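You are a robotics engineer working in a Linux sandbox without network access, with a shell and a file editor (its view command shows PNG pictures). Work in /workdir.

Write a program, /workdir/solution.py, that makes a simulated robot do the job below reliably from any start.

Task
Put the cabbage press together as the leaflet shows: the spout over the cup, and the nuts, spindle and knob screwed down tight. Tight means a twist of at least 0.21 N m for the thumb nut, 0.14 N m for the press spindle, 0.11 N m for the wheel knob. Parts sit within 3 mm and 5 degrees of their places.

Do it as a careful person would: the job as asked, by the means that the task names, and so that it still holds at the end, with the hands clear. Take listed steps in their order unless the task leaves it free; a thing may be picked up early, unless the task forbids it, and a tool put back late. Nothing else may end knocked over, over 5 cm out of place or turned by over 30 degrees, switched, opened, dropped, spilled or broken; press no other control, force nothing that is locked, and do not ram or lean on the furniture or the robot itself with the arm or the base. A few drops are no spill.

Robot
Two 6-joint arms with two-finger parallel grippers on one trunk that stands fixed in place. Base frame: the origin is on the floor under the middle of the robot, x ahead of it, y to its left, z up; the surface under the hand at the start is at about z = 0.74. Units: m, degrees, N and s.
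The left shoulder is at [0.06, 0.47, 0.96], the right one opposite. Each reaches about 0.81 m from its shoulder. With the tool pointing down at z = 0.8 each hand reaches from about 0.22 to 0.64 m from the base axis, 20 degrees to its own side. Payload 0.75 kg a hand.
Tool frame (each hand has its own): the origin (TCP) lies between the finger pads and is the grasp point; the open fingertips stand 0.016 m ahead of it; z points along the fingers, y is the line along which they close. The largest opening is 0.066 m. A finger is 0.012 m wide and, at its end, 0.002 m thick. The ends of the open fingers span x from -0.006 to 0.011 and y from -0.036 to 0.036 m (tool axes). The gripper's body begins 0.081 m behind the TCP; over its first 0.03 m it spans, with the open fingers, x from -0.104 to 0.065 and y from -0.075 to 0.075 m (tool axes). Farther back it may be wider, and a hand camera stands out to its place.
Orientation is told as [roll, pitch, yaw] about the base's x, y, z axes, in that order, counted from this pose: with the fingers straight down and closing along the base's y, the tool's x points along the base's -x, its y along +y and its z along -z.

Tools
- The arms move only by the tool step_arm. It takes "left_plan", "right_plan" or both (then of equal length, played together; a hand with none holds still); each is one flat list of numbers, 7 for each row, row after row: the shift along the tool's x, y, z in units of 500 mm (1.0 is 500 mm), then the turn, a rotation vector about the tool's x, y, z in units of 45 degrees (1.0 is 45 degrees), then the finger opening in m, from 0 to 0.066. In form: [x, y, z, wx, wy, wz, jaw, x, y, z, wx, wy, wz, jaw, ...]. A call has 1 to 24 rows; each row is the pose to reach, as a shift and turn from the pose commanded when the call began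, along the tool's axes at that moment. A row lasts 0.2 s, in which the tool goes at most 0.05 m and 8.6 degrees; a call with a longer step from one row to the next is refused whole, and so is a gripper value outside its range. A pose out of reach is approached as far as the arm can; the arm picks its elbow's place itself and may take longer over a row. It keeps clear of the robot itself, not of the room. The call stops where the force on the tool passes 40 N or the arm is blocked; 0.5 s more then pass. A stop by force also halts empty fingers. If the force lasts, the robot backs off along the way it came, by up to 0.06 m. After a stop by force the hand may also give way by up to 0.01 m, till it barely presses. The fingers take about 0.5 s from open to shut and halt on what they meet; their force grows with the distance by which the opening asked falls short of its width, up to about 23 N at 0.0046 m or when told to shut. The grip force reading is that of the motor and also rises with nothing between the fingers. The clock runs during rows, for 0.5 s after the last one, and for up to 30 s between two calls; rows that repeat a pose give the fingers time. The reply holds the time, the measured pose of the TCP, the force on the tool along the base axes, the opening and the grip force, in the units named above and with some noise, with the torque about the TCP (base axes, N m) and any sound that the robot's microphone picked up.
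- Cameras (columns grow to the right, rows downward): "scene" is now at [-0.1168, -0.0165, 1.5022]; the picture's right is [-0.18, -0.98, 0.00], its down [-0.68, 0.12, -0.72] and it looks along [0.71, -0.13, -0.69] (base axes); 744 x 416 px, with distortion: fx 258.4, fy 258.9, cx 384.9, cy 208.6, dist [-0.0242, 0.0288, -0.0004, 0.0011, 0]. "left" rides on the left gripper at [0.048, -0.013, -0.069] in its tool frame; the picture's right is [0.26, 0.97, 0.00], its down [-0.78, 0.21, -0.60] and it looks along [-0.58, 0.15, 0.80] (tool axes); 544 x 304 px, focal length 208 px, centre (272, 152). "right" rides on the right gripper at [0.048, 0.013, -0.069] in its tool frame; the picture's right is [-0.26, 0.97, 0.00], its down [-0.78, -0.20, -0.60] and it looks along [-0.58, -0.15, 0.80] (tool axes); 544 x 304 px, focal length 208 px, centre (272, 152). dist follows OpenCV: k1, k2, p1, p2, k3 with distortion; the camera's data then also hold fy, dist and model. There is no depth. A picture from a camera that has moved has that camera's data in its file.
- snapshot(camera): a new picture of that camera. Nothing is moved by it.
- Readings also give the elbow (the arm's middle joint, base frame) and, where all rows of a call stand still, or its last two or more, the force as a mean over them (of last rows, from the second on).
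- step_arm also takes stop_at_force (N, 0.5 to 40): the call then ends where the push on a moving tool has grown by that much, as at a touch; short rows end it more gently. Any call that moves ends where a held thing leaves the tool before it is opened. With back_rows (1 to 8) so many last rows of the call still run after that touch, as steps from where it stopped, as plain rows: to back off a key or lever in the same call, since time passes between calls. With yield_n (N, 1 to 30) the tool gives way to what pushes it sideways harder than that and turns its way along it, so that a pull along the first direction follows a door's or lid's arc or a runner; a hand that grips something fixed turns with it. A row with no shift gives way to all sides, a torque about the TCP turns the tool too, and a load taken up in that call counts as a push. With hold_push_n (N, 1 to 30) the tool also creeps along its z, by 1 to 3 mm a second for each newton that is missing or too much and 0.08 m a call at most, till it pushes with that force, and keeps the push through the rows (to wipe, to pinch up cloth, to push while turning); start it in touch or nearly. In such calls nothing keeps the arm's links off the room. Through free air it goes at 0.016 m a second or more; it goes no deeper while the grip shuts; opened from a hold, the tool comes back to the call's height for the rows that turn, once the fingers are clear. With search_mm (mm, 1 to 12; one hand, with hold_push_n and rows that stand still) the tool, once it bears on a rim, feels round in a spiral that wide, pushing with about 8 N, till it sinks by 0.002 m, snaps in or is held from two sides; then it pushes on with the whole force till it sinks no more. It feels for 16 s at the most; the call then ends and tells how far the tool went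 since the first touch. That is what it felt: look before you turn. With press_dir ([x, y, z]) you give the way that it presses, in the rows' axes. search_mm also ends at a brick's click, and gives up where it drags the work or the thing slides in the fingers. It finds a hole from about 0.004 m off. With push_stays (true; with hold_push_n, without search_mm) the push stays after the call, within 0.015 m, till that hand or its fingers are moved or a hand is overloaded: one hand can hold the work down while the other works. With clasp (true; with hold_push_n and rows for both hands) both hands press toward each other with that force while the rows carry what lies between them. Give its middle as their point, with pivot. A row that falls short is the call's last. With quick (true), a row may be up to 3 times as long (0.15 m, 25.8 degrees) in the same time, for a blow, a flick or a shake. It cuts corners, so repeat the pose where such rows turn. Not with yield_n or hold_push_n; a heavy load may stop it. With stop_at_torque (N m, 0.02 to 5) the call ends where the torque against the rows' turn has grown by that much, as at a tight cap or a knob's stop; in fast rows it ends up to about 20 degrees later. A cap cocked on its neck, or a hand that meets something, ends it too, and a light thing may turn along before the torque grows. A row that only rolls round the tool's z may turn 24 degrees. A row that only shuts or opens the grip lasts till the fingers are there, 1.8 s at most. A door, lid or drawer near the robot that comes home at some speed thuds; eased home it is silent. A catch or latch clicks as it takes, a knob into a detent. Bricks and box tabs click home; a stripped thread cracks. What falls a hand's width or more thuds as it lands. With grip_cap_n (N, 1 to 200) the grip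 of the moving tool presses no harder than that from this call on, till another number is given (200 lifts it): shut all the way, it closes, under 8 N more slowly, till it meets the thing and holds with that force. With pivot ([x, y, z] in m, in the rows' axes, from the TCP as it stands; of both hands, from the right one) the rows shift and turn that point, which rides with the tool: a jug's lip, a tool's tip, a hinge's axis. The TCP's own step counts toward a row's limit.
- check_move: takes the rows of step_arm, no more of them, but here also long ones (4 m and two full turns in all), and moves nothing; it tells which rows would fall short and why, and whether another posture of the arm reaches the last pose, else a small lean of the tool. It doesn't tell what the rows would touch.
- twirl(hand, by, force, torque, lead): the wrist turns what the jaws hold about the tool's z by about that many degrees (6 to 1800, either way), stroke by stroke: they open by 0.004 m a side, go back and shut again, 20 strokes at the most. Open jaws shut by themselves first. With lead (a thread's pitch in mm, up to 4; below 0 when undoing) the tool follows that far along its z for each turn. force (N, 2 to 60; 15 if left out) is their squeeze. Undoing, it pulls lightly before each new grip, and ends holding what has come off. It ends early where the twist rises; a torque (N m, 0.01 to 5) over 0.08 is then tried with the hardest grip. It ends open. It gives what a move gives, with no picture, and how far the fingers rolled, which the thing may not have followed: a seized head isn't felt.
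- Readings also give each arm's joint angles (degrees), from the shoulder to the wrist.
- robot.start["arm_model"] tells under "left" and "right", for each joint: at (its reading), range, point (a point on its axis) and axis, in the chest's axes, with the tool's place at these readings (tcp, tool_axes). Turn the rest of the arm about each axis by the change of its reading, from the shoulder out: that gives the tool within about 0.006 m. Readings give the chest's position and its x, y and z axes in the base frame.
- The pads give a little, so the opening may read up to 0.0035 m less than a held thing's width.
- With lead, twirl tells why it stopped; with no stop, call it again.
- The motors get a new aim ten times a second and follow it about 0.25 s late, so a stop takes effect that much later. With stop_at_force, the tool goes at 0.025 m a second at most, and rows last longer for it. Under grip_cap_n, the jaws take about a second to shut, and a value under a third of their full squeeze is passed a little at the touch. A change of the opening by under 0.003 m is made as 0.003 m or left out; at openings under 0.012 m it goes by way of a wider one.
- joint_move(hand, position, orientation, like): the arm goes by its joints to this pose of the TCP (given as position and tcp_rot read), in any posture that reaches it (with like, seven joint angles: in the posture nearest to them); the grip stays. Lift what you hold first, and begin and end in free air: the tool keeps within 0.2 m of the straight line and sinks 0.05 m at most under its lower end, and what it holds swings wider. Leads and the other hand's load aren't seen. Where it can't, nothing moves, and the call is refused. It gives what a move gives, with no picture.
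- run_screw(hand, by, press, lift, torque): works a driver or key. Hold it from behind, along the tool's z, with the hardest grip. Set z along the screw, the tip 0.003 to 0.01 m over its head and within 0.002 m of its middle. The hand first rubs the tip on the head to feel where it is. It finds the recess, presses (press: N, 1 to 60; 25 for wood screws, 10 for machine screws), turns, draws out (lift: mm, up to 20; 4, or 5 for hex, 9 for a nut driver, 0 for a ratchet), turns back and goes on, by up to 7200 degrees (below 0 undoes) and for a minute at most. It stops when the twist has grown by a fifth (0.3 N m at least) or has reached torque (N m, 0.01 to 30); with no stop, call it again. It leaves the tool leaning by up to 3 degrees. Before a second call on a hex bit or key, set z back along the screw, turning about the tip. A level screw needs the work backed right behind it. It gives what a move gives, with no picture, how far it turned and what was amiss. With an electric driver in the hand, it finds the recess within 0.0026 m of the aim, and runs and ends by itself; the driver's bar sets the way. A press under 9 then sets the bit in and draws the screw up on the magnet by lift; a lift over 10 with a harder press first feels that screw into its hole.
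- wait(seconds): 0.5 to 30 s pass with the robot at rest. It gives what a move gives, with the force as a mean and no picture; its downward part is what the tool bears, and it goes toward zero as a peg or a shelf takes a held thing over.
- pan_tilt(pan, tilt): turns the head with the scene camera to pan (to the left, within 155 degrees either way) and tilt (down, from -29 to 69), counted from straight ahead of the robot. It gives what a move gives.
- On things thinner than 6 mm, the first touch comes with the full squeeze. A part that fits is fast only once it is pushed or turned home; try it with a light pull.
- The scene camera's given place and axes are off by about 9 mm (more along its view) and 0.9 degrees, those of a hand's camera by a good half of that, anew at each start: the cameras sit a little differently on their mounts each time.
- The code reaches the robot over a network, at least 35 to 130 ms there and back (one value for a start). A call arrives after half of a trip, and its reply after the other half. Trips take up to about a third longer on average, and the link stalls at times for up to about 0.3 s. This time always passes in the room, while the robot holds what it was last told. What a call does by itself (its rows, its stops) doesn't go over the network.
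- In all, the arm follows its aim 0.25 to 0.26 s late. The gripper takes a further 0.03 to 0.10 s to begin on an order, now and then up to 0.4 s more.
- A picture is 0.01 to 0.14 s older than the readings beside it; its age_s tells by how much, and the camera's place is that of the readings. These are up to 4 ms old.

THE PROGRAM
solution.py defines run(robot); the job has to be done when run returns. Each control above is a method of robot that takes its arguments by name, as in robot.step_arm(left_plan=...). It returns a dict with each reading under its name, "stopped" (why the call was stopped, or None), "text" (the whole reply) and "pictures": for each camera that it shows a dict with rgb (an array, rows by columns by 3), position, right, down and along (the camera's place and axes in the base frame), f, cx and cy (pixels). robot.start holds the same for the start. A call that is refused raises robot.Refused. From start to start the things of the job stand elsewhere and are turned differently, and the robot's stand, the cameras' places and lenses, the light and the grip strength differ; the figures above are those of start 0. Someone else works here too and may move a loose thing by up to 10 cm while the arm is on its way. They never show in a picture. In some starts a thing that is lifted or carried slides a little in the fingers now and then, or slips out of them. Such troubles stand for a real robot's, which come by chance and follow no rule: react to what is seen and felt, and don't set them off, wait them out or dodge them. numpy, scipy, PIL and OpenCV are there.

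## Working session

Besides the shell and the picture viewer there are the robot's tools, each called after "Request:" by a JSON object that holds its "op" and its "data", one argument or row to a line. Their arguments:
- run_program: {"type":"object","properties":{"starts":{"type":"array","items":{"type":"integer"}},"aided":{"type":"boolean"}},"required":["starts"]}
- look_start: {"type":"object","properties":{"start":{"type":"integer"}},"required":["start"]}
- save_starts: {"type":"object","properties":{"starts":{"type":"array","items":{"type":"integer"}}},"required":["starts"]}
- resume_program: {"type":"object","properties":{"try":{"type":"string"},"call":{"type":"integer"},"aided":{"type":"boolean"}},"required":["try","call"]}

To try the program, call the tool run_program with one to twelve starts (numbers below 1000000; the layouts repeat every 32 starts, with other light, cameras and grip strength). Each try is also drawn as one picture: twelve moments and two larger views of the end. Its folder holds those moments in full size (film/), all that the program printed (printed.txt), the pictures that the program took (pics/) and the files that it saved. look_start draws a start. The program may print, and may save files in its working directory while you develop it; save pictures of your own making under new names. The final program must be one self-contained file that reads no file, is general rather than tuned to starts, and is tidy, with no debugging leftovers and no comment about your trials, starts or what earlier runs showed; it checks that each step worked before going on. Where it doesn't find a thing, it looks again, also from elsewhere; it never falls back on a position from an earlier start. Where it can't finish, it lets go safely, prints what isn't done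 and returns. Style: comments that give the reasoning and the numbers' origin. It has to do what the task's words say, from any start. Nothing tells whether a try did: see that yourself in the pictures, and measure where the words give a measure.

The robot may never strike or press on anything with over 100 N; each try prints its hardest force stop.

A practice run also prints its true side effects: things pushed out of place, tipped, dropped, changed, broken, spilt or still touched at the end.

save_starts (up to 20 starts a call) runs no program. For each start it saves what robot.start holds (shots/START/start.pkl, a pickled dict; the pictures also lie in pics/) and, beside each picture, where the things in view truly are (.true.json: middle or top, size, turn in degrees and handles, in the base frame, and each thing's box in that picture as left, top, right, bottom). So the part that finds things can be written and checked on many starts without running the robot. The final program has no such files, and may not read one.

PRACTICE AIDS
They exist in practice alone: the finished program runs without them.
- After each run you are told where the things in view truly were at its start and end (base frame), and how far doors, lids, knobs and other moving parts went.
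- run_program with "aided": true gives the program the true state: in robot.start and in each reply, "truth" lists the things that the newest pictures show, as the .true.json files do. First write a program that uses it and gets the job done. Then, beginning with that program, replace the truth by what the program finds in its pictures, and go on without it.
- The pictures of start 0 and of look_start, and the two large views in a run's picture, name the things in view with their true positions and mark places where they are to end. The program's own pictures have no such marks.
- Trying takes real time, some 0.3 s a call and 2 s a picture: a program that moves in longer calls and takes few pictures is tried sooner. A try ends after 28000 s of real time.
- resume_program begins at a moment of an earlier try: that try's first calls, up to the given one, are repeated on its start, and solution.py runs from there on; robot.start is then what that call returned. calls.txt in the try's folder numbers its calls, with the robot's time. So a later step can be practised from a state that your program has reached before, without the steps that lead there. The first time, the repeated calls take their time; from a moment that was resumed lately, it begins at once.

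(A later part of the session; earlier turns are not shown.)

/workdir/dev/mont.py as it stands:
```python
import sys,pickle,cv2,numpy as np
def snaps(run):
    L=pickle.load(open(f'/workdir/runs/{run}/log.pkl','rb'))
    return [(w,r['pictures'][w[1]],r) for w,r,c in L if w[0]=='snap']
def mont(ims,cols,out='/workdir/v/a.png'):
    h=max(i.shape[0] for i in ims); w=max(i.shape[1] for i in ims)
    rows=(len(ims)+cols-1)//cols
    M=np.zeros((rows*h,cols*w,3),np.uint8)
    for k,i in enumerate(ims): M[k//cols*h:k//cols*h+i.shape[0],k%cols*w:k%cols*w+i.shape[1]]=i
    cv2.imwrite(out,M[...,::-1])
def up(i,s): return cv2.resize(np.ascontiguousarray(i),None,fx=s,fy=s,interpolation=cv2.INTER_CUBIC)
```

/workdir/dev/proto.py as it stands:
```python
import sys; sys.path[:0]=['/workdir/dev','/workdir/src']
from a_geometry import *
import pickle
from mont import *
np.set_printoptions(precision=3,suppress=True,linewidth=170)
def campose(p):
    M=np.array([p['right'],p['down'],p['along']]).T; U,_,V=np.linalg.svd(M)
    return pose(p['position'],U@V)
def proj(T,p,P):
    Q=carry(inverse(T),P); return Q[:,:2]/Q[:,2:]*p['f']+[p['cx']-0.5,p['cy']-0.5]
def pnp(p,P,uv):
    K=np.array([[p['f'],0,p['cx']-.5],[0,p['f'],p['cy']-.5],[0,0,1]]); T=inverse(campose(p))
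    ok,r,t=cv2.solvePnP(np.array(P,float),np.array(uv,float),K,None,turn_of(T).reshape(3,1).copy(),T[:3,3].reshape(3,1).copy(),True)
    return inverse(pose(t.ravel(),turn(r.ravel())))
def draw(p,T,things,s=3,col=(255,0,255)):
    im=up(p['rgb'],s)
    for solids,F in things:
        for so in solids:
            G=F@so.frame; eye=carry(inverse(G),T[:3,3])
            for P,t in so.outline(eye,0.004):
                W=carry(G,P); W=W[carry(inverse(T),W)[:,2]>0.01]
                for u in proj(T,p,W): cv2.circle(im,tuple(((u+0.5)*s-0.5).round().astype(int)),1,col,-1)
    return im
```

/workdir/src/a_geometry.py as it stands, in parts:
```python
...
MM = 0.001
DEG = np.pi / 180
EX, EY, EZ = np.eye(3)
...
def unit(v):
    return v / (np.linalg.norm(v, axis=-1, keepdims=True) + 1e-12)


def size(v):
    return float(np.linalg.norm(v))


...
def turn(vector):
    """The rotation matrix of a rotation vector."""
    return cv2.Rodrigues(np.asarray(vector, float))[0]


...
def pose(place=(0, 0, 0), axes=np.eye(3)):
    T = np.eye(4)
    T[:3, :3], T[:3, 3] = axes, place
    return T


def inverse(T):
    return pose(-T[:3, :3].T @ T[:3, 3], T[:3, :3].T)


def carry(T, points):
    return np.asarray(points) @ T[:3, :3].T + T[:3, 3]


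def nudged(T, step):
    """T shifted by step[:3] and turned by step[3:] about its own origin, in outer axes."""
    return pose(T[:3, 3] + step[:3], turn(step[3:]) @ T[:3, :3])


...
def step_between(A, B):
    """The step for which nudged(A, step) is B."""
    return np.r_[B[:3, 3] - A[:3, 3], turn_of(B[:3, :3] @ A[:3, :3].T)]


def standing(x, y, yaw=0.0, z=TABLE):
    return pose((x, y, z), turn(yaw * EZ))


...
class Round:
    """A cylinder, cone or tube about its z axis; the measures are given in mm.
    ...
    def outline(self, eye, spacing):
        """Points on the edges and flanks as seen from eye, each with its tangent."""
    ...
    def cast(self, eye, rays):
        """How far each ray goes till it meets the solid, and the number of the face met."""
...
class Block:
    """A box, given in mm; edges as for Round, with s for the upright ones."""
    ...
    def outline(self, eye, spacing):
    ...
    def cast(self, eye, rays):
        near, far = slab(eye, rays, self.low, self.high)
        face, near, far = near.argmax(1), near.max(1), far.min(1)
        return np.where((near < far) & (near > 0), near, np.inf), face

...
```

View /workdir/v/a.png

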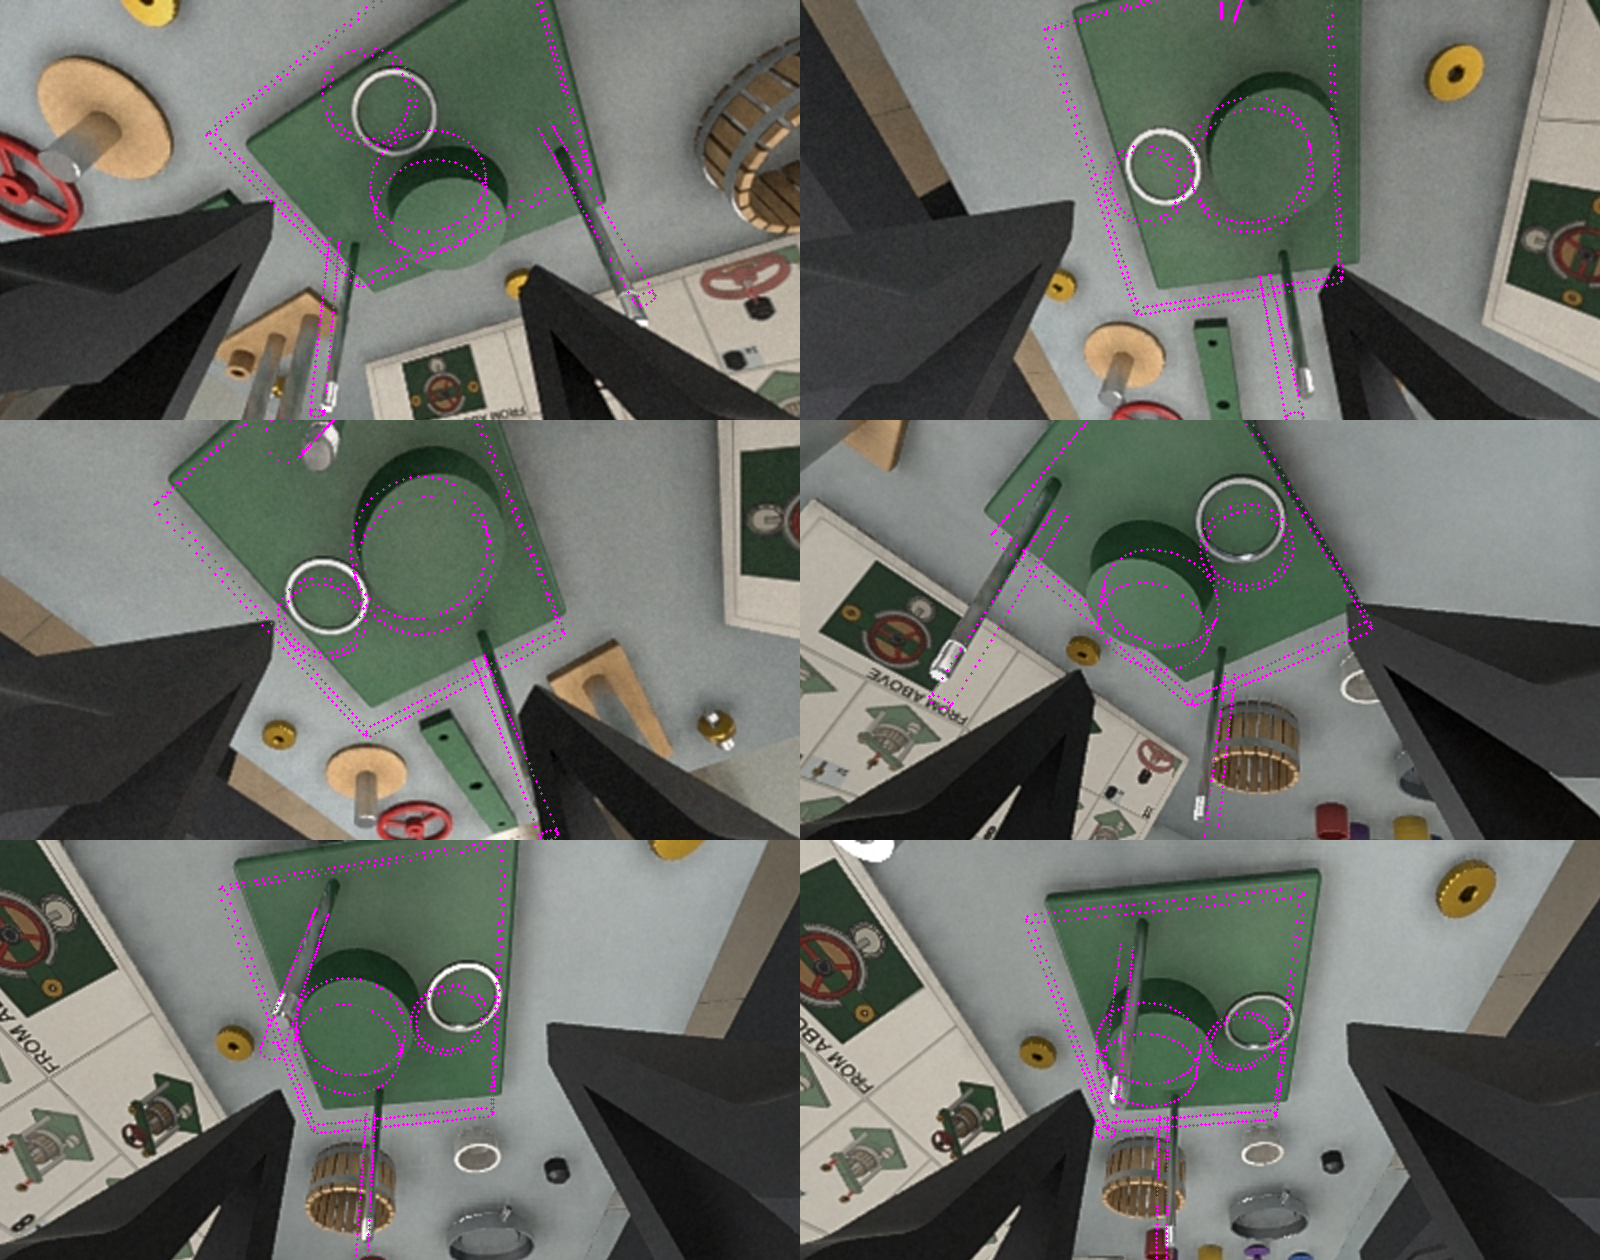

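```bash
cd /workdir; cat > src/c_pictures.py <<'E'
from a_geometry import *

# ----------------------------------------------------------------------------
# Pictures: finding the edges that a part's model foretells.
# ----------------------------------------------------------------------------

# Tint of each stuff as (red - green, yellow - blue) over brightness, with the table as grey.
TINT = dict(green=(-0.12, 0.05), red=(0.30, 0.15), brass=(0.09, 0.30), wood=(0.08, 0.14))
# Which of two grey stuffs is the brighter, where that does not depend on reflections.
SHADE = dict(black=-1, finger=-1, hole=-1, table=0, green=0, red=0, brass=0, wood=0)


def tint_of(rgb):
    r, g, b = np.moveaxis(rgb, -1, 0)
    return np.stack([r - g, (r + g) / 2 - b], -1) / (r + g + b + 0.1)[..., None]


class Picture:
    """One camera picture with its lens model."""

    def __init__(self, shot, balance=(1, 1, 1)):
        self.rgb = (shot['rgb'] * np.asarray(balance) / 255).astype(np.float32)
        self.focal = np.array([shot['f'], shot.get('fy', shot['f'])])
        self.centre = np.array([shot['cx'], shot['cy']]) - 0.5      # pixel centres are whole numbers
        self.dist = np.array(shot.get('dist', np.zeros(5)), float)
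        self.extent = np.array(self.rgb.shape[1::-1])
        u, _, v = np.linalg.svd(np.array([shot['right'], shot['down'], shot['along']]).T)
        self.told = pose(shot['position'], u @ v)
        self.maps = {}

    def pixels(self, points):
        """Where points, given in the camera's axes, show."""
        xy = np.clip(points[..., :2] / np.maximum(points[..., 2:], 1e-3), -3, 3)
        if self.dist.any():
            k1, k2, p1, p2, k3 = self.dist
            x, y = xy[..., :1], xy[..., 1:]
            rr = x * x + y * y
            xy = xy * (1 + rr * (k1 + rr * (k2 + rr * k3))) + np.concatenate(
                [2 * p1 * x * y + p2 * (rr + 2 * x * x), p1 * (rr + 2 * y * y) + 2 * p2 * x * y], -1)
        return xy * self.focal + self.centre

    def rays(self, pixels):
        """Unit rays through pixels, in the camera's axes."""
        xy = (pixels - self.centre) / self.focal
        for _ in range(6 if self.dist.any() else 0):
            xy = xy + 0.8 * (pixels - self.pixels(np.c_[xy, np.ones(len(xy))])) / self.focal
        return unit(np.c_[xy, np.ones(len(xy))])

    def inside(self, pixels, border=3):
        return np.all((pixels > border) & (pixels < self.extent - 1 - border), -1)

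    def sample(self, pixels, image=None):
        image = self.rgb if image is None else image
        return np.stack([map_coordinates(image[..., k], [pixels[..., 1], pixels[..., 0]], order=1, mode='nearest')
                         for k in range(image.shape[2])], -1)

    def slopes(self, blur):
        """Gradients along x and y of the two tints and of log brightness, at one scale."""
        if blur not in self.maps:
            soft = cv2.GaussianBlur(self.rgb, (0, 0), 0.7)
            layers = cv2.GaussianBlur(np.dstack([tint_of(soft), np.log(soft.mean(2) + 0.06)]), (0, 0), blur)
            gain = 2.5 * np.hypot(blur, 1.0)                       # a step of 1 then peaks at about 1
            self.maps[blur] = np.concatenate([np.gradient(layers, axis=a) for a in (1, 0)], -1) * gain
        return self.maps[blur]


def first_hits(solids, eye, rays):
    """For each ray the distance to the nearest of the (solid, pose) pairs, its index and face."""
    depth, which, face = np.full(len(rays), np.inf), np.full(len(rays), -1), np.zeros(len(rays), int)
    for k, (solid, T) in enumerate(solids):
        d, f = solid.cast(carry(inverse(T), eye), rays @ T[:3, :3])
        nearer = d < depth
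        depth[nearer], which[nearer], face[nearer] = d[nearer], k, f[nearer]
    return depth, which, face


class Edges:
    """The visible edge points of some solids, and what should lie on their two sides."""

    def __init__(self, picture, camera, own, others=(), spacing=5.0):
        self.picture, eye, to_camera = picture, camera[:3, 3], inverse(camera)
        points, tangents, lines, owners = [np.zeros((0, 3))], [np.zeros((0, 3))], [], []
        for k, (solid, T) in enumerate(own):
            step = spacing * max(size(T[:3, 3] - eye), 0.06) / picture.focal[0]
            for p, t in solid.outline(carry(inverse(T), eye), step):
                lines += [len(points)] * len(p)
                owners += [k] * len(p)
                points.append(carry(T, p))
                tangents.append(t @ T[:3, :3].T)
        points, tangents = np.vstack(points), np.vstack(tangents)
        local = carry(to_camera, points)
        at = picture.pixels(local)
        along = picture.pixels(carry(to_camera, points + 1e-4 * tangents)) - at
        keep = (local[:, 2] > 0.015) & picture.inside(at)
        points, at, normal = points[keep], at[keep], unit(along[keep])[:, ::-1] * [1, -1]
        lines, owners = np.array(lines, int)[keep], np.array(owners, int)[keep]

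        # An edge shows if nothing hides it and the rays just beside it meet different faces.
        solids, reach = [*own, *others], np.linalg.norm(points - eye, axis=1)
        rays = picture.rays(np.vstack([at, at - normal, at + normal, at - 3 * normal, at + 3 * normal]))
        depth, which, face = (a.reshape(5, -1) for a in first_hits(solids, eye, rays @ camera[:3, :3].T))
        flank = np.array([k < len(own) and isinstance(s, Round) for k, (s, _) in enumerate(solids)] + [False])
        grazing = (which[1] != which[2]) & flank[which[0]] & (which[0] == owners) & (face[0] == 1)
        seen = depth[0] > reach - np.where(grazing, 4 * MM, 1.5 * MM)
        seen &= (which[1] != which[2]) | (face[1] != face[2])
        seen &= (which[1] == owners) | (which[2] == owners)
        seen &= np.all((which < len(own)) | (depth > reach - 3 * MM), 0)
        stuffs = np.array([s.stuff for s, _ in solids] + ['table'], object)[which[1:3]]
        bored = np.array([0 < getattr(s, 'bore', 0) < 7 * MM for s, _ in solids] + [False])
        stuffs[bored[which[1:3]] & (face[1:3] == 2)] = 'hole'
        self.points, self.at, self.normal, self.lines = points[seen], at[seen], normal[seen], lines[seen]
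        sides = list(zip(*stuffs[:, seen]))
        self.tint = np.array([np.subtract(TINT.get(b, (0, 0)), TINT.get(a, (0, 0))) * ('hole' not in (a, b))
                              for a, b in sides]).reshape(-1, 2)
        self.shade = np.array([SHADE[b] - SHADE[a] if a in SHADE and b in SHADE else 0 for a, b in sides])
        self.tinted = np.linalg.norm(self.tint, axis=1) > 0.05

    def __len__(self):
        return len(self.points)

    def agreement(self, tint, shade):
        """From 0 to 1: how well steps in tint and log brightness suit each edge. Last axis: the edges."""
        by_tint = np.tanh(np.maximum((tint * unit(self.tint)).sum(-1), 0) / 0.06)
        by_shade = np.tanh(np.where(self.shade == 0, np.abs(shade), np.maximum(shade * self.shade, 0)) / 0.25)
        return np.where(self.tinted, by_tint, np.maximum(by_shade, 0.7 * np.tanh(
            np.linalg.norm(tint, axis=-1) / 0.1) * (self.shade == 0)))

    def support(self, pixels, blur):
        """Mean agreement of the edges for many trial places at once (trials x edges x 2)."""
        u = np.clip(np.rint(pixels).astype(int), 0, self.picture.extent - 1)
        g = self.picture.slopes(blur)[u[..., 1], u[..., 0]]
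        across = g[..., :3] * self.normal[:, :1] + g[..., 3:] * self.normal[:, 1:]
        along = g[..., :3] * self.normal[:, 1:] - g[..., 3:] * self.normal[:, :1]
        across = np.sign(across) * np.maximum(np.abs(across) - np.abs(along), 0)
        weight = np.where(self.tinted, 1.0, 0.6)
        return self.agreement(across[..., :2], across[..., 2]) @ weight / weight.sum()

    def measure(self, spread):
        """For each edge point, where the picture's edge lies along the normal (px) and how surely."""
        n = int(np.ceil(2.5 * spread + 2.5)) * 2
        offsets = np.arange(-n, n + 1) / 2
        line = self.at + offsets[:, None, None] * self.normal
        aside = self.normal[:, ::-1] * [1, -1]
        colour = sum(self.picture.sample(line + k * aside) for k in (-1, 0, 1)) / 3
        steep = np.linalg.norm(colour[4:-2] - colour[2:-4], axis=-1)
        before, after = colour[:-6], colour[6:]
        sure = self.agreement(tint_of(after) - tint_of(before),
                              np.log((after.mean(-1) + 0.06) / (before.mean(-1) + 0.06)))
        sure = (sure * np.tanh(steep / 0.04))[1:-1] * (steep[1:-1] >= steep[:-2]) * (steep[1:-1] > steep[2:])
        bend = np.minimum(steep[:-2] - 2 * steep[1:-1] + steep[2:], -1e-6)
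        place = offsets[4:-4, None] + np.clip((steep[:-2] - steep[2:]) / bend / 4, -0.5, 0.5)
        best = (sure * np.exp(-0.5 * (place / spread) ** 2)).argmax(0), np.arange(len(self))
        return place[best], sure[best]

    def motion(self, camera, origin):
        """How the pixels move (edges x 2 x 6) as the solids are nudged about origin."""
        to_camera = inverse(camera)
        flow = np.stack([self.picture.pixels(carry(to_camera, self.points + 1e-5 * e)) - self.at
                         for e in np.eye(3)], -1) / 1e-5
        return np.concatenate([flow, np.cross((self.points - origin)[:, None], flow)], -1)


def sweep(edges, motion, covariance, random):
    """The likeliest nudge of the solids, by ever narrower clouds of trials drawn from covariance."""
    values, vectors = np.linalg.eigh(covariance)
    root = vectors * np.sqrt(np.maximum(values, 0))
    flow = motion @ root
    mean, cloud = np.zeros(6), np.eye(6) * 1.3
    for count in (2500, 800, 600, 400, 400):
        width = np.sqrt(((flow @ cloud) ** 2).sum((1, 2)).mean())
        blur = 4 if width > 14 else 2 if width > 4 else 1
        trials = mean + np.r_[np.zeros((1, 6)), random.normal(size=(count, 6))] @ cloud.T
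        score = edges.support(edges.at + np.einsum('eij,tj->tei', flow, trials), blur)
        elite = trials[np.argsort(0.004 * (trials ** 2).sum(1) - score)[:max(count // 80, 10)]]
        mean = elite[0]
        cloud = np.linalg.cholesky(0.5 * np.cov(elite.T) + 0.08 * cloud @ cloud.T)
    return root @ mean
E
cat >> dev/proto.py <<'E'
from c_pictures import *
RNG=np.random.default_rng(0)
def placed(things): return [(s,F@s.frame) for solids,F in things for s in solids]
def fingermask(pic):
    return cv2.dilate((cv2.GaussianBlur(pic.rgb,(0,0),1.5).max(2)<0.2).astype(np.uint8),np.ones((7,7)))
def balance(shot):
    a=shot['rgb'].reshape(-1,3).astype(float); l=a.mean(1); t=tint_of(a/255)
    m=(l>np.percentile(l,55))&(l<245)&(np.linalg.norm(t-np.median(t[l>np.percentile(l,55)],0),axis=1)<0.03)
    c=np.median(a[m],0); return c.mean()/c
def rows(e,T,spread):
    d,w=e.measure(spread); J=np.einsum('ei,eij->ej',e.normal,e.motion(T,T[:3,3]))
    w=w/(1+(d/(0.6*spread))**2)**2
    return J,d,w
def fitcam(pic,T,things,cov=None,others=()):
    own=placed(things)
    if cov is not None:
        for c in (cov,cov/10):
            e=Edges(pic,T,own,others,8); T=nudged(T,-sweep(e,e.motion(T,T[:3,3]),c,RNG))
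    for spread in (3,2,2,1.2,1.2,1,1):
        e=Edges(pic,T,own,others,3); J,d,w=rows(e,T,spread)
        H=J.T@(J*w[:,None])+np.diag([1e4]*3+[100]*3)
        T=nudged(T,-np.linalg.solve(H,J.T@(w*d)))
    return T,e,d,w
def drawe(shot,e,d,w,s=3,im=None):
    if im is None: im=up(shot['rgb'],s)
    for u,n,dd,ww in zip(e.at,e.normal,d,w):
        cv2.circle(im,tuple(((u+0.5)*s-0.5).round().astype(int)),1,(255,0,255) if ww>0.3 else (0,128,255),-1)
    return im
COV=np.diag([0.006**2]*3+[(3*DEG)**2]*3)
E
cat > dev/t1.py <<'E'
from proto import *
import time
S=snaps('009_start39')
base=[Block('green',(-112,60),(-105,105),(0,12)),Round('green',42,12,42,top=38),Round('steel',27,12,16,'ti',bore=23.5,at=(-72,0))]+[Round('steel',3.5,12,167,'ts',at=(0,y)) for y in(-86,86)]
F=standing(0.419+0.026,0.11); ims=[]
for i in (1,2,3,25,26,27):
    p=S[i][1]; pic=Picture(p,balance(p)); t=time.time()
    T,e,d,w=fitcam(pic,pic.told,[(base,F)],COV); print(step_between(pic.told,T)/([MM]*3+[DEG]*3),len(e),w.mean(),time.time()-t)
    ims.append(drawe(p,e,d,w,2)[:420,150:950])
mont(ims,2)
E
python3 dev/t1.py
```

```text
[-8.778  8.894  9.796 -3.535  3.156  0.928] 455 0.33427645644369697 0.7488152980804443
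[ 2.166  6.07   8.727 -2.747  3.594  0.02 ] 322 0.3713796773104647 0.37287020683288574
[ 4.318  8.814  8.15  -3.04   3.103  0.299] 369 0.38220461484351564 0.4272274971008301
[-6.992 -2.898  5.538  2.693 -1.891  0.966] 453 0.3261943404627896 0.5032587051391602
[-0.93   2.868  8.693  1.713 -1.957 -0.147] 408 0.36032584618702684 0.49911952018737793
[-3.755 -4.918  5.502  2.296 -2.745 -0.659] 439 0.4444713171101723 0.5006766319274902
```

View /workdir/v/a.png

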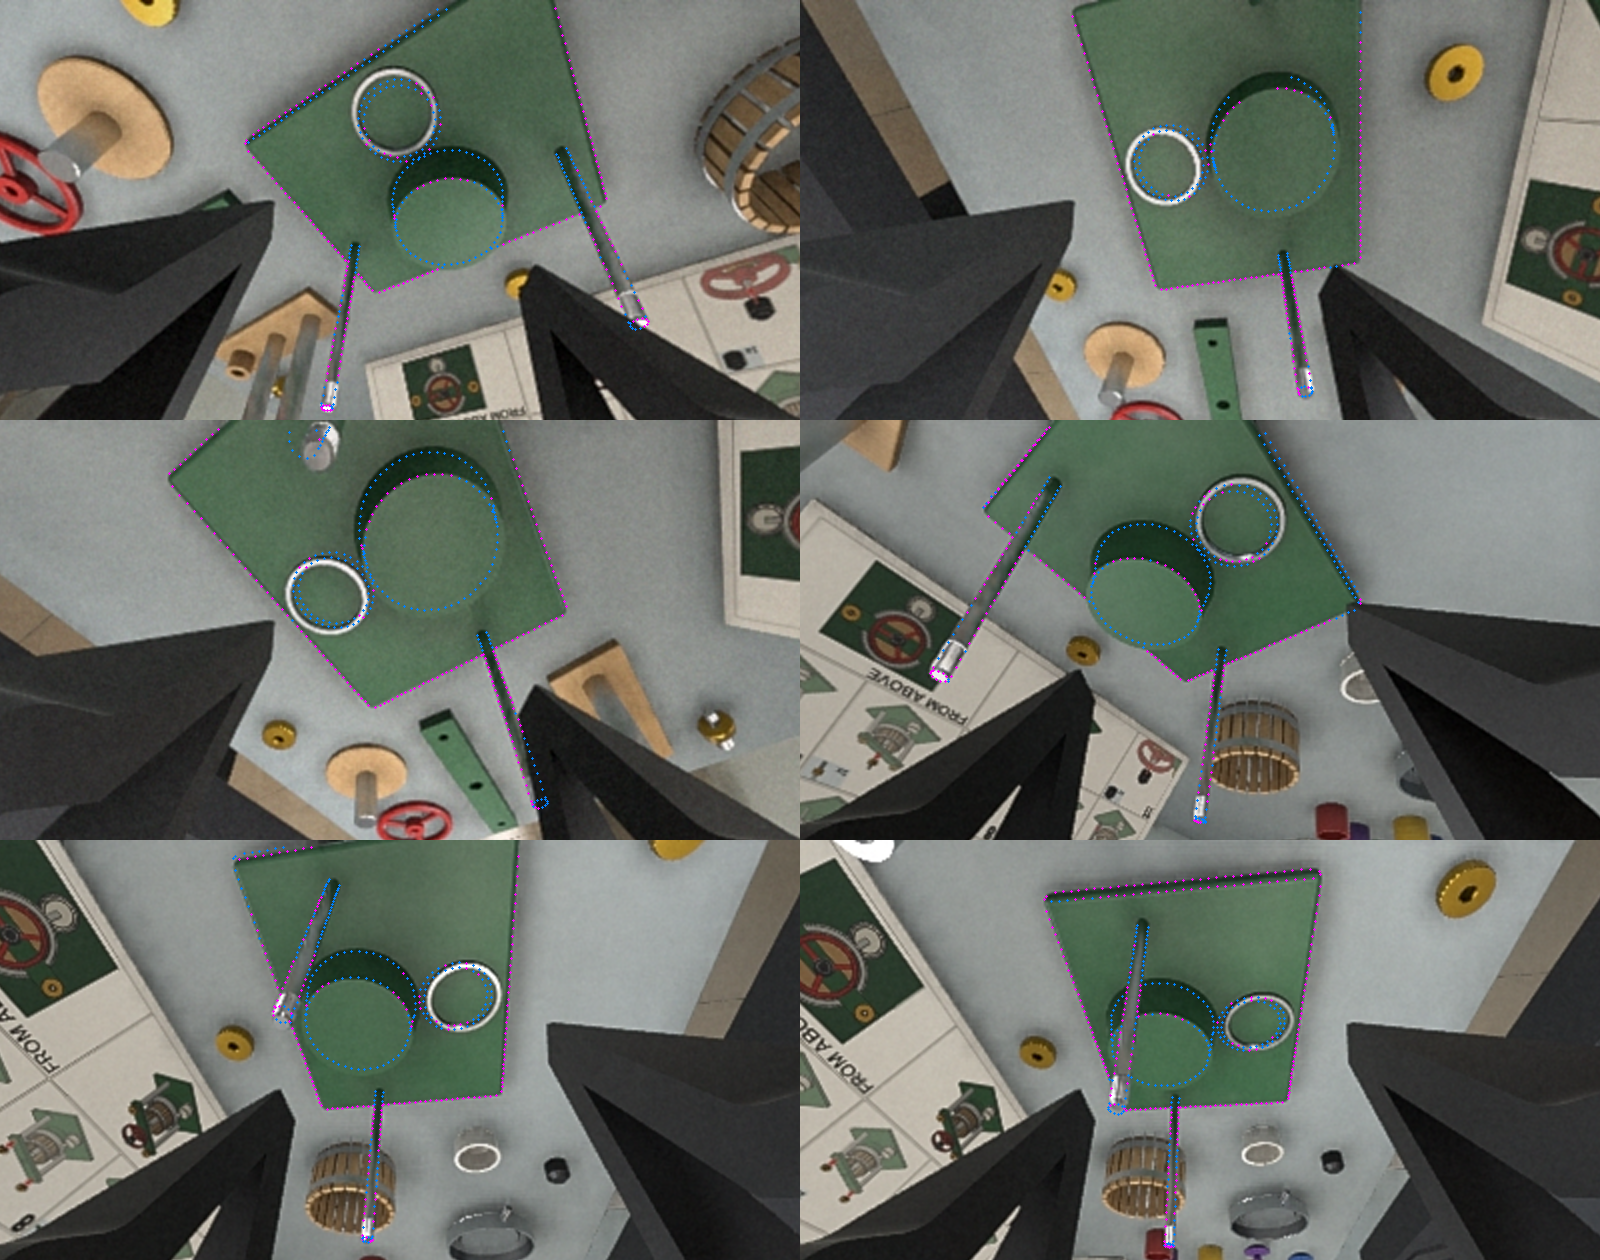

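```bash
cd /workdir; sed -i 's/self.points, self.at, self.normal, self.lines = points\[seen\], at\[seen\], normal\[seen\], lines\[seen\]/self.points, self.at, self.normal = points[seen], at[seen], normal[seen]\n        self.lines, self.owners = lines[seen], owners[seen]/' src/c_pictures.py
cat > dev/geo.py <<'E'
from proto import *
G0=dict(px0=-112,px1=60,py=105,ph=12,pr0=44,pr1=39,pz=42,rx=-72,rr=27,rb=24,rz=15,rod=3.5,rody=86,stud=3.5,studz=152,rodz=167,
 cr0=22.5,cr1=23.5,cb=20,cz=26, nr=60,nb=57,nz0=6,nz1=30,nf=10,nd=42,ndz=15,nfoot=42,
 kr=48,kb=43,kz=62, ur=42,uz=10,us=10,uz1=65, sr=10,sb=4.5,sz=121, bl=103,bw=16,bz=16,bh=4.5,bhy=86,bc=6.5,
 wr=46,wb=37,wz0=2,wz1=12,wh=11,whb=4.3,whz=14, tr=14.3,tz0=4,tz1=15,tb=4,tc=9, ir=6,iz0=35,iz1=52,ic=14,it=4,iz2=82,
 or_=12.7,oz0=17,oz1=23,ot=8, gl=85,gw=30,gz=12,gs=13,gsx=55,gsz=36,gsb=7)
def models(g):
    g=type('G',(),g)
    return {'press base':[Block('green',(g.px0,g.px1),(-g.py,g.py),(0,g.ph)),Round('green',g.pr0,g.ph,g.pz,top=g.pr1),Round('steel',g.rr,g.ph,g.rz,'ti',bore=g.rb,at=(g.rx,0))]
      +[Round('steel',g.rod,g.ph,g.studz,'s',at=(0,y)) for y in(-g.rody,g.rody)]+[Round('steel',g.stud,g.studz,g.rodz,'ts',at=(0,y)) for y in(-g.rody,g.rody)],
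     'juice cup':[Round('white',g.cr0,0,g.cz,'tis',bore=g.cb,top=g.cr1),Round('white',g.cb,0,4,'')],
     'juice pan':[Round('steel',g.nr,g.nz0,g.nz1,'tibs',bore=g.nb),Round('steel',g.nb,g.nz0,g.nf,''),Round('steel',g.nd,g.nf,g.ndz,'t'),Round('steel',g.nfoot,0,g.nz0,'')],
     'slatted press basket':[Round('wood',g.kr,0,g.kz,'tijs',bore=g.kb)],
     'press plunger':[Round('wood',g.ur,0,g.uz),Round('steel',g.us,g.uz,g.uz1,'ts')],
     'column sleeve':[Round('steel',g.sr,0,g.sz,'tis',bore=g.sb)],
     'cross beam':[Block('green',(-g.bl,g.bl),(-g.bw,g.bw),(0,g.bz))]+[Round('hole',r,g.bz-.1,g.bz+.05,'t',at=(x,0)) for x,r in((-g.bhy,g.bh),(0,g.bc),(g.bhy,g.bh))],
     'hand wheel':[Round('red',g.wr,g.wz0,g.wz1,'tbijs',bore=g.wb),Round('red',g.wh,0,g.whz,'ti',bore=g.whb)],
     'thumb nut':[Round('brass',g.tr,g.tz0,g.tz1,'tbsi',bore=g.tb),Round('brass',g.tc,0,g.tz0,'')],
     'wheel knob':[Round('black',g.or_,0,g.oz0,'tbs'),Round('black',g.or_,g.oz0,g.oz1,'ts',top=g.ot)],
     'peg board':[Block('wood',(-g.gl,g.gl),(-g.gw,g.gw),(0,g.gz)),Round('wood',g.gs,g.gz,g.gsz,'ti',bore=g.gsb,at=(g.gsx,0))],
     'press spindle':[Round('steel',g.ir,0,g.iz0,'bs'),Round('brass',g.ic,g.iz0,g.iz1),Round('steel',g.it,g.iz1,g.iz2,'ts')]}
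def truthpose(t):
    n=t['name']; x,y,z=t['centre']; a=t['yaw']*DEG
    if n=='press base': return standing(x,y,a+np.pi/2)@pose((0.026,0,0))
    if n=='juice pan': return standing(x,y,a)@pose((0,0.0095,0))@pose(axes=turn(-np.pi/2*EZ))
    if n=='press spindle': return None
    return standing(x,y,a,t['foot_top_z'][0])
def truths(run):
    L=pickle.load(open(f'/workdir/runs/{run}/log.pkl','rb')); out={}
    for w,r,c in L:
        if w[0]=='snap' and w[1]=='scene':
            for t in r['truth']: out[(t['name'],tuple(t['centre']))]=t
            break
    return list(out.values())
def vec(s):
    if isinstance(s,Round): return np.r_[s.r0,s.r1,s.bore,s.z0,s.z1,s.frame[:3,3]]
    return np.r_[s.low,s.high]
def dpoint(s,p):
    "n x 3 x len(vec)"
    n=len(p)
    if isinstance(s,Round):
        r=np.hypot(p[:,0],p[:,1]); e=np.c_[p[:,:2]/r[:,None],0*r]; t=((p[:,2]-s.z0)/(s.z1-s.z0))[:,None]; b=(abs(r-s.bore)<1e-6)[:,None]
        return np.stack([e*(1-t)*~b,e*t*~b,e*b,EZ*(1-t),EZ*t]+[np.tile(a,(n,1)) for a in np.eye(3)],-1)
    t=(p-s.low)/(s.high-s.low)
    return np.stack([a*(1-t) for a in np.eye(3)]+[a*t for a in np.eye(3)],-1)
E
cat > dev/ba.py <<'E'
from geo import *
import sys,time
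runs=sys.argv[1:]
g=dict(G0); keys=list(g)
try: g.update(pickle.load(open('geo.pkl','rb')))
except Exception: pass
views=[]; objs=[]
M=models(g)
for run in runs:
    ids=[]
    for t in truths(run):
        if t['name'] in M and truthpose(t) is not None: ids.append(len(objs)); objs.append([t['name'],truthpose(t),truthpose(t)])
    for w,p,r in snaps(run):
        if w[1]=='scene' or w[2]=='leaflet': continue
        pic=Picture(p,balance(p)); T=pic.told
        fm=fingermask(pic)
        T,e,d,ww=fitcam(pic,T,[(M[objs[i][0]],objs[i][1]) for i in ids],COV); pic.maps={}
        views.append(dict(pic=pic,T=T,ids=ids,run=run,hand=w[1],r=r,fm=fm,shot=p))
ng=len(keys); no=len(objs)
for it in range(8):
    M=models(g); D={n:[np.zeros((len(vec(s)),ng)) for s in M[n]] for n in M}
    for k,key in enumerate(keys):
        M2=models({**g,key:g[key]+1})
        for n in M:
            for j,(a,b) in enumerate(zip(M[n],M2[n])): D[n][j][:,k]=vec(b)-vec(a)
    N=ng+3*no; H=np.zeros((N,N)); b=np.zeros(N); keep=[]; st=[]
    for v in views:
        own=[];tag=[]
        for i in v['ids']:
            for j,s in enumerate(M[objs[i][0]]): own.append((s,objs[i][1]@s.frame)); tag.append((i,j))
        T=v['T']; e=Edges(v['pic'],T,own,(),3); spread=[3,2.5,2,2,1.5,1.2,1.2,1.2][it]
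        d,w=e.measure(spread); m=np.einsum('ei,eij->ej',e.normal,e.motion(T,T[:3,3]))
        w=w/(1+(d/(0.6*spread))**2)**2
        u=e.at.astype(int); knob=np.array([objs[tag[o][0]][0]=='wheel knob' for o in e.owners]); w*=(v['fm'][u[:,1],u[:,0]]==0)|knob
        J=np.zeros((len(e),N))
        for o in np.unique(e.owners):
            k=e.owners==o; s,F=own[o]; i,j=tag[o]
            J[k,:ng]=np.einsum('ei,eij->ej',m[k,:3]@F[:3,:3],dpoint(s,carry(inverse(F),e.points[k])))@D[objs[i][0]][j]
            J[k,ng+3*i:ng+3*i+2]=m[k,:2]; J[k,ng+3*i+2]=np.cross(e.points[k]-objs[i][1][:3,3],m[k,:3])[:,2]
        C=-m; Hc=C.T@(C*w[:,None])+np.diag([1e3]*3+[30]*3); Hx=C.T@(J*w[:,None]); bc=C.T@(w*d); Hi=np.linalg.inv(Hc)
        H+=J.T@(J*w[:,None])-Hx.T@Hi@Hx; b+=J.T@(w*d)-Hx.T@Hi@bc; keep.append((Hi,Hx,bc)); v['q']=(w.sum(),w.mean(),np.sqrt(np.diag(Hi)[3:].sum())/DEG); v['e']=(e,d,w)
    Hd=np.diag(H).copy()
    for k,key in enumerate(keys): H[k,k]+=1.0
    for i,o in enumerate(objs):
        s=step_between(o[1],o[2])[[0,1,5]]; W=np.array([3e8,3e8,3e4]); H[ng+3*i:ng+3*i+3,ng+3*i:ng+3*i+3]+=np.diag(W); b[ng+3*i:ng+3*i+3]+=W*s
    x=np.linalg.solve(H,b)
    for k,key in enumerate(keys): g[key]+=x[k]
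    for i,o in enumerate(objs): o[1]=nudged(o[1],np.r_[x[ng+3*i:ng+3*i+2],0,0,0,x[ng+3*i+2]])
    for v,(Hi,Hx,bc) in zip(views,keep): v['T']=nudged(v['T'],Hi@(bc-Hx@x))
    print(it,np.mean([v['q'][1] for v in views]),np.abs(x[:ng]).max())
sd=np.sqrt(np.diag(np.linalg.inv(H)))
print('  '.join(f'{k}={g[k]:.1f}({G0[k]},{sd[i]:.1f})' for i,k in enumerate(keys)))
for o in objs[:13]: print(o[0],(step_between(o[2],o[1])[[0,1,5]]/[MM,MM,DEG]).round(1),end='; ')
pickle.dump(g,open('geo.pkl','wb'))
pickle.dump([dict(T=v['T'],told=v['pic'].told,run=v['run'],hand=v['hand'],q=v['q'],r={k:x for k,x in v['r'].items() if k!='pictures'}) for v in views],open('views.pkl','wb'))
mont([drawe(v['shot'],*v['e'],2)[:400,100:900] for v in views[3::len(views)//6][:6]],2)
E
time python3 dev/ba.py 009_start39 009_start33 009_start2
```

```text
0 0.5011218458087358 3.2331388059589727
1 0.5146110271261973 1.3860644717356423
2 0.49916598121373806 0.9840153836250709
3 0.5052107322329729 0.6690157427573861
4 0.4765143638971589 0.17859742219519364
5 0.449007486360716 0.18739353756620633
6 0.45022029960080123 0.19974270934161317
7 0.4506150727108261 0.22223602170960743
px0=-110.7(-112,0.1)  px1=59.2(60,0.1)  py=104.1(105,0.0)  ph=11.3(12,0.1)  pr0=45.5(44,0.1)  pr1=40.0(39,0.1)  pz=44.4(42,0.1)  rx=-78.0(-72,0.1)  rr=27.3(27,0.0)  rb=24.1(24,0.1)  rz=16.1(15,0.1)  rod=3.6(3.5,0.0)  rody=85.2(86,0.0)  stud=3.5(3.5,0.1)  studz=152.0(152,1.0)  rodz=165.4(167,0.1)  cr0=20.0(22.5,0.2)  cr1=23.8(23.5,0.0)  cb=20.1(20,0.0)  cz=24.8(26,0.1)  nr=58.7(60,0.1)  nb=57.3(57,0.1)  nz0=4.7(6,0.2)  nz1=28.0(30,0.2)  nf=10.0(10,1.0)  nd=42.3(42,0.1)  ndz=11.8(15,0.2)  nfoot=42.0(42,1.0)  kr=48.4(48,0.1)  kb=43.6(43,0.1)  kz=60.5(62,0.1)  ur=42.0(42,0.0)  uz=6.8(10,0.1)  us=10.3(10,0.0)  uz1=63.2(65,0.1)  sr=9.8(10,0.0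)  sb=3.8(4.5,0.1)  sz=119.3(121,0.1)  bl=102.9(103,0.1)  bw=15.9(16,0.0)  bz=14.4(16,0.1)  bh=3.9(4.5,0.1)  bhy=84.9(86,0.1)  bc=6.2(6.5,0.1)  wr=45.8(46,0.0)  wb=37.8(37,0.1)  wz0=0.6(2,0.1)  wz1=8.0(12,0.1)  wh=11.8(11,0.1)  whb=4.1(4.3,0.1)  whz=11.7(14,0.1)  tr=14.8(14.3,0.0)  tz0=3.6(4,0.2)  tz1=13.2(15,0.1)  tb=4.4(4,0.0)  tc=9.0(9,1.0)  ir=6.0(6,1.0)  iz0=35.0(35,1.0)  iz1=52.0(52,1.0)  ic=14.0(14,1.0)  it=4.0(4,1.0)  iz2=82.0(82,1.0)  or_=12.7(12.7,0.1)  oz0=16.4(17,0.3)  oz1=21.8(23,0.3)  ot=7.6(8,0.2)  gl=85.0(85,1.0)  gw=30.0(30,1.0)  gz=12.0(12,1.0)  gs=13.0(13,1.0)  gsx=55.0(55,1.0)  gsz=36.0(36,1.0)  gsb=7.0(7,1.0)
juice cup [-0.   0.1  0. ]; juice pan [-0.  0.  0.]; slatted press basket [ 0.  -0.1  0. ]; press plunger [ 0. -0.  0.]; column sleeve [-0.  -0.1 -0. ]; column sleeve [ 0.1  0.1 -0. ]; cross beam [-0. -0. -0.]; hand wheel [-0.  0. -0.]; thumb nut [ 0.1 -0.1  0. ]; thumb nut [-0.  -0.1  0. ]; wheel knob [-0. -0. -0.]; press base [-0.   0.1  0. ]; juice cup [-0.1  0.   0. ]; 
real	3m10.764s
user	3m50.410s
sys	0m16.330s
```

```bash
cd /workdir; python3 - <<'E'
import re
s=open('dev/geo.py').read()
s=s.replace("gsb=7)","gsb=7,pz0=1,bz0=0.5,uz0=0.5,oz=0.5,kz0=0.5,cz0=1)\nFIX=dict(cz=26,kz=62,uz1=65,sz=121,bz=16,whz=14,tz1=15,oz1=23,rodz=167,nz1=30,gsz=36)")
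s=s.replace("(-g.py,g.py),(0,g.ph)","(-g.py,g.py),(g.pz0,g.ph)").replace("(-g.bw,g.bw),(0,g.bz)","(-g.bw,g.bw),(g.bz0,g.bz)").replace("g.ur,0,g.uz","g.ur,g.uz0,g.uz").replace("g.or_,0,g.oz0","g.or_,g.oz,g.oz0").replace("g.kr,0,g.kz","g.kr,g.kz0,g.kz").replace("g.cr0,0,g.cz,'tis'","g.cr0,g.cz0,g.cz,'tis'")
s=s.replace("""            break
""","""            break
    sl=sorted([t for t in out.values() if t['name']=='column sleeve'],key=lambda t:t['centre'][1])
    a=sl[0]['yaw']*DEG; out={k:t for k,t in out.items() if t['name']!='peg board'}
    out['b']=dict(name='peg board',centre=np.array(sl[0]['centre'])+0.005*np.array([np.cos(a),np.sin(a),0]),yaw=sl[0]['yaw'],foot_top_z=[0.74])
""")
open('dev/geo.py','w').write(s)
s=open('dev/ba.py').read()
s=s.replace("views=[]; objs=[]","g.update(FIX)\ntry: old=pickle.load(open('views.pkl','rb'))\nexcept Exception: old=[]\nviews=[]; objs=[]")
s=s.replace("        T,e,d,ww=fitcam(","        o=[v for v in old if np.allclose(v['told'],T)]\n        if o: T=o[0]['T']\n        else: T,e,d,ww=fitcam(")
s=s.replace("H[k,k]+=1.0","H[k,k]+=1.0 if key not in FIX else 1e6").replace("3e8,3e8,3e4","3e7,3e7,3e4")
s=s.replace("for it in range(8):","for it in range(1,8):")
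open('dev/ba.py','w').write(s)
E
export OMP_NUM_THREADS=1 OPENBLAS_NUM_THREADS=1; time python3 dev/ba.py 009_start39 009_start33 009_start2 006_start7
```

```text
1 0.4867080685542871 1.5189539317673018
2 0.5074613705805694 0.5930139045868277
3 0.5152149156161987 0.697101357440615
4 0.48358020213232455 0.5695159765605065
5 0.45580050031505026 0.5489617264456925
6 0.45782279334820386 0.5445151423068958
7 0.4592535337395559 0.5403005704406137
px0=-111.3(-112,0.1)  px1=59.1(60,0.1)  py=104.3(105,0.0)  ph=12.7(12,0.1)  pr0=45.3(44,0.1)  pr1=40.0(39,0.0)  pz=45.8(42,0.1)  rx=-78.1(-72,0.1)  rr=27.3(27,0.0)  rb=24.1(24,0.0)  rz=17.9(15,0.1)  rod=3.7(3.5,0.0)  rody=85.2(86,0.0)  stud=3.3(3.5,0.0)  studz=152.0(152,1.0)  rodz=167.0(167,0.0)  cr0=15.9(22.5,0.4)  cr1=23.8(23.5,0.0)  cb=20.1(20,0.0)  cz=26.0(26,0.0)  nr=57.6(60,0.1)  nb=57.4(57,0.1)  nz0=4.8(6,0.2)  nz1=30.0(30,0.0)  nf=10.0(10,1.0)  nd=42.4(42,0.1)  ndz=13.3(15,0.1)  nfoot=42.0(42,1.0)  kr=48.3(48,0.0)  kb=43.6(43,0.0)  kz=62.0(62,0.0)  ur=42.1(42,0.0)  uz=8.7(10,0.1)  us=10.3(10,0.0)  uz1=65.0(65,0.0)  sr=9.8(10,0.0)  sb=3.9(4.5,0.1)  sz=121.0(121,0.0)  bl=102.9(103,0.1)  bw=15.8(16,0.0)  bz=16.0(16,0.0)  bh=3.9(4.5,0.1)  bhy=85.0(86,0.1)  bc=6.3(6.5,0.1)  wr=45.8(46,0.0)  wb=37.8(37,0.0)  wz0=2.6(2,0.1)  wz1=10.1(12,0.1)  wh=11.9(11,0.1)  whb=4.2(4.3,0.1)  whz=14.0(14,0.0)  tr=14.8(14.3,0.0)  tz0=4.9(4,0.1)  tz1=15.0(15,0.0)  tb=4.5(4,0.0)  tc=9.0(9,1.0)  ir=6.0(6,1.0)  iz0=35.0(35,1.0)  iz1=52.0(52,1.0)  ic=14.0(14,1.0)  it=4.0(4,1.0)  iz2=82.0(82,1.0)  or_=12.6(12.7,0.1)  oz0=17.9(17,0.2)  oz1=23.0(23,0.0)  ot=7.9(8,0.1)  gl=84.6(85,0.1)  gw=29.4(30,0.0)  gz=10.7(12,0.1)  gs=14.0(13,0.1)  gsx=54.8(55,0.1)  gsz=36.0(36,0.0)  gsb=7.1(7,0.1)  pz0=3.8(1,0.1)  bz0=0.9(0.5,0.1)  uz0=2.1(0.5,0.1)  oz=0.7(0.5,0.2)  kz0=1.1(0.5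,0.2)  cz0=1.9(1,1.0)
juice cup [0.1 0.3 0. ]; juice pan [-0.1  0.1  0. ]; slatted press basket [ 0.1 -0.4  0. ]; press plunger [ 0.1  0.  -0. ]; column sleeve [-0.1 -0.1 -0. ]; column sleeve [ 0.1  0.3 -0. ]; cross beam [-0.2 -0.2 -0. ]; hand wheel [-0.2  0.3 -0. ]; thumb nut [ 0.  -0.2  0. ]; thumb nut [-0.1 -0.3  0. ]; wheel knob [-0.1  0.1 -0. ]; press base [-0.   0.1  0. ]; peg board [0.4 0.1 0.4]; 
real	1m14.975s
user	1m10.628s
sys	0m4.270s
```

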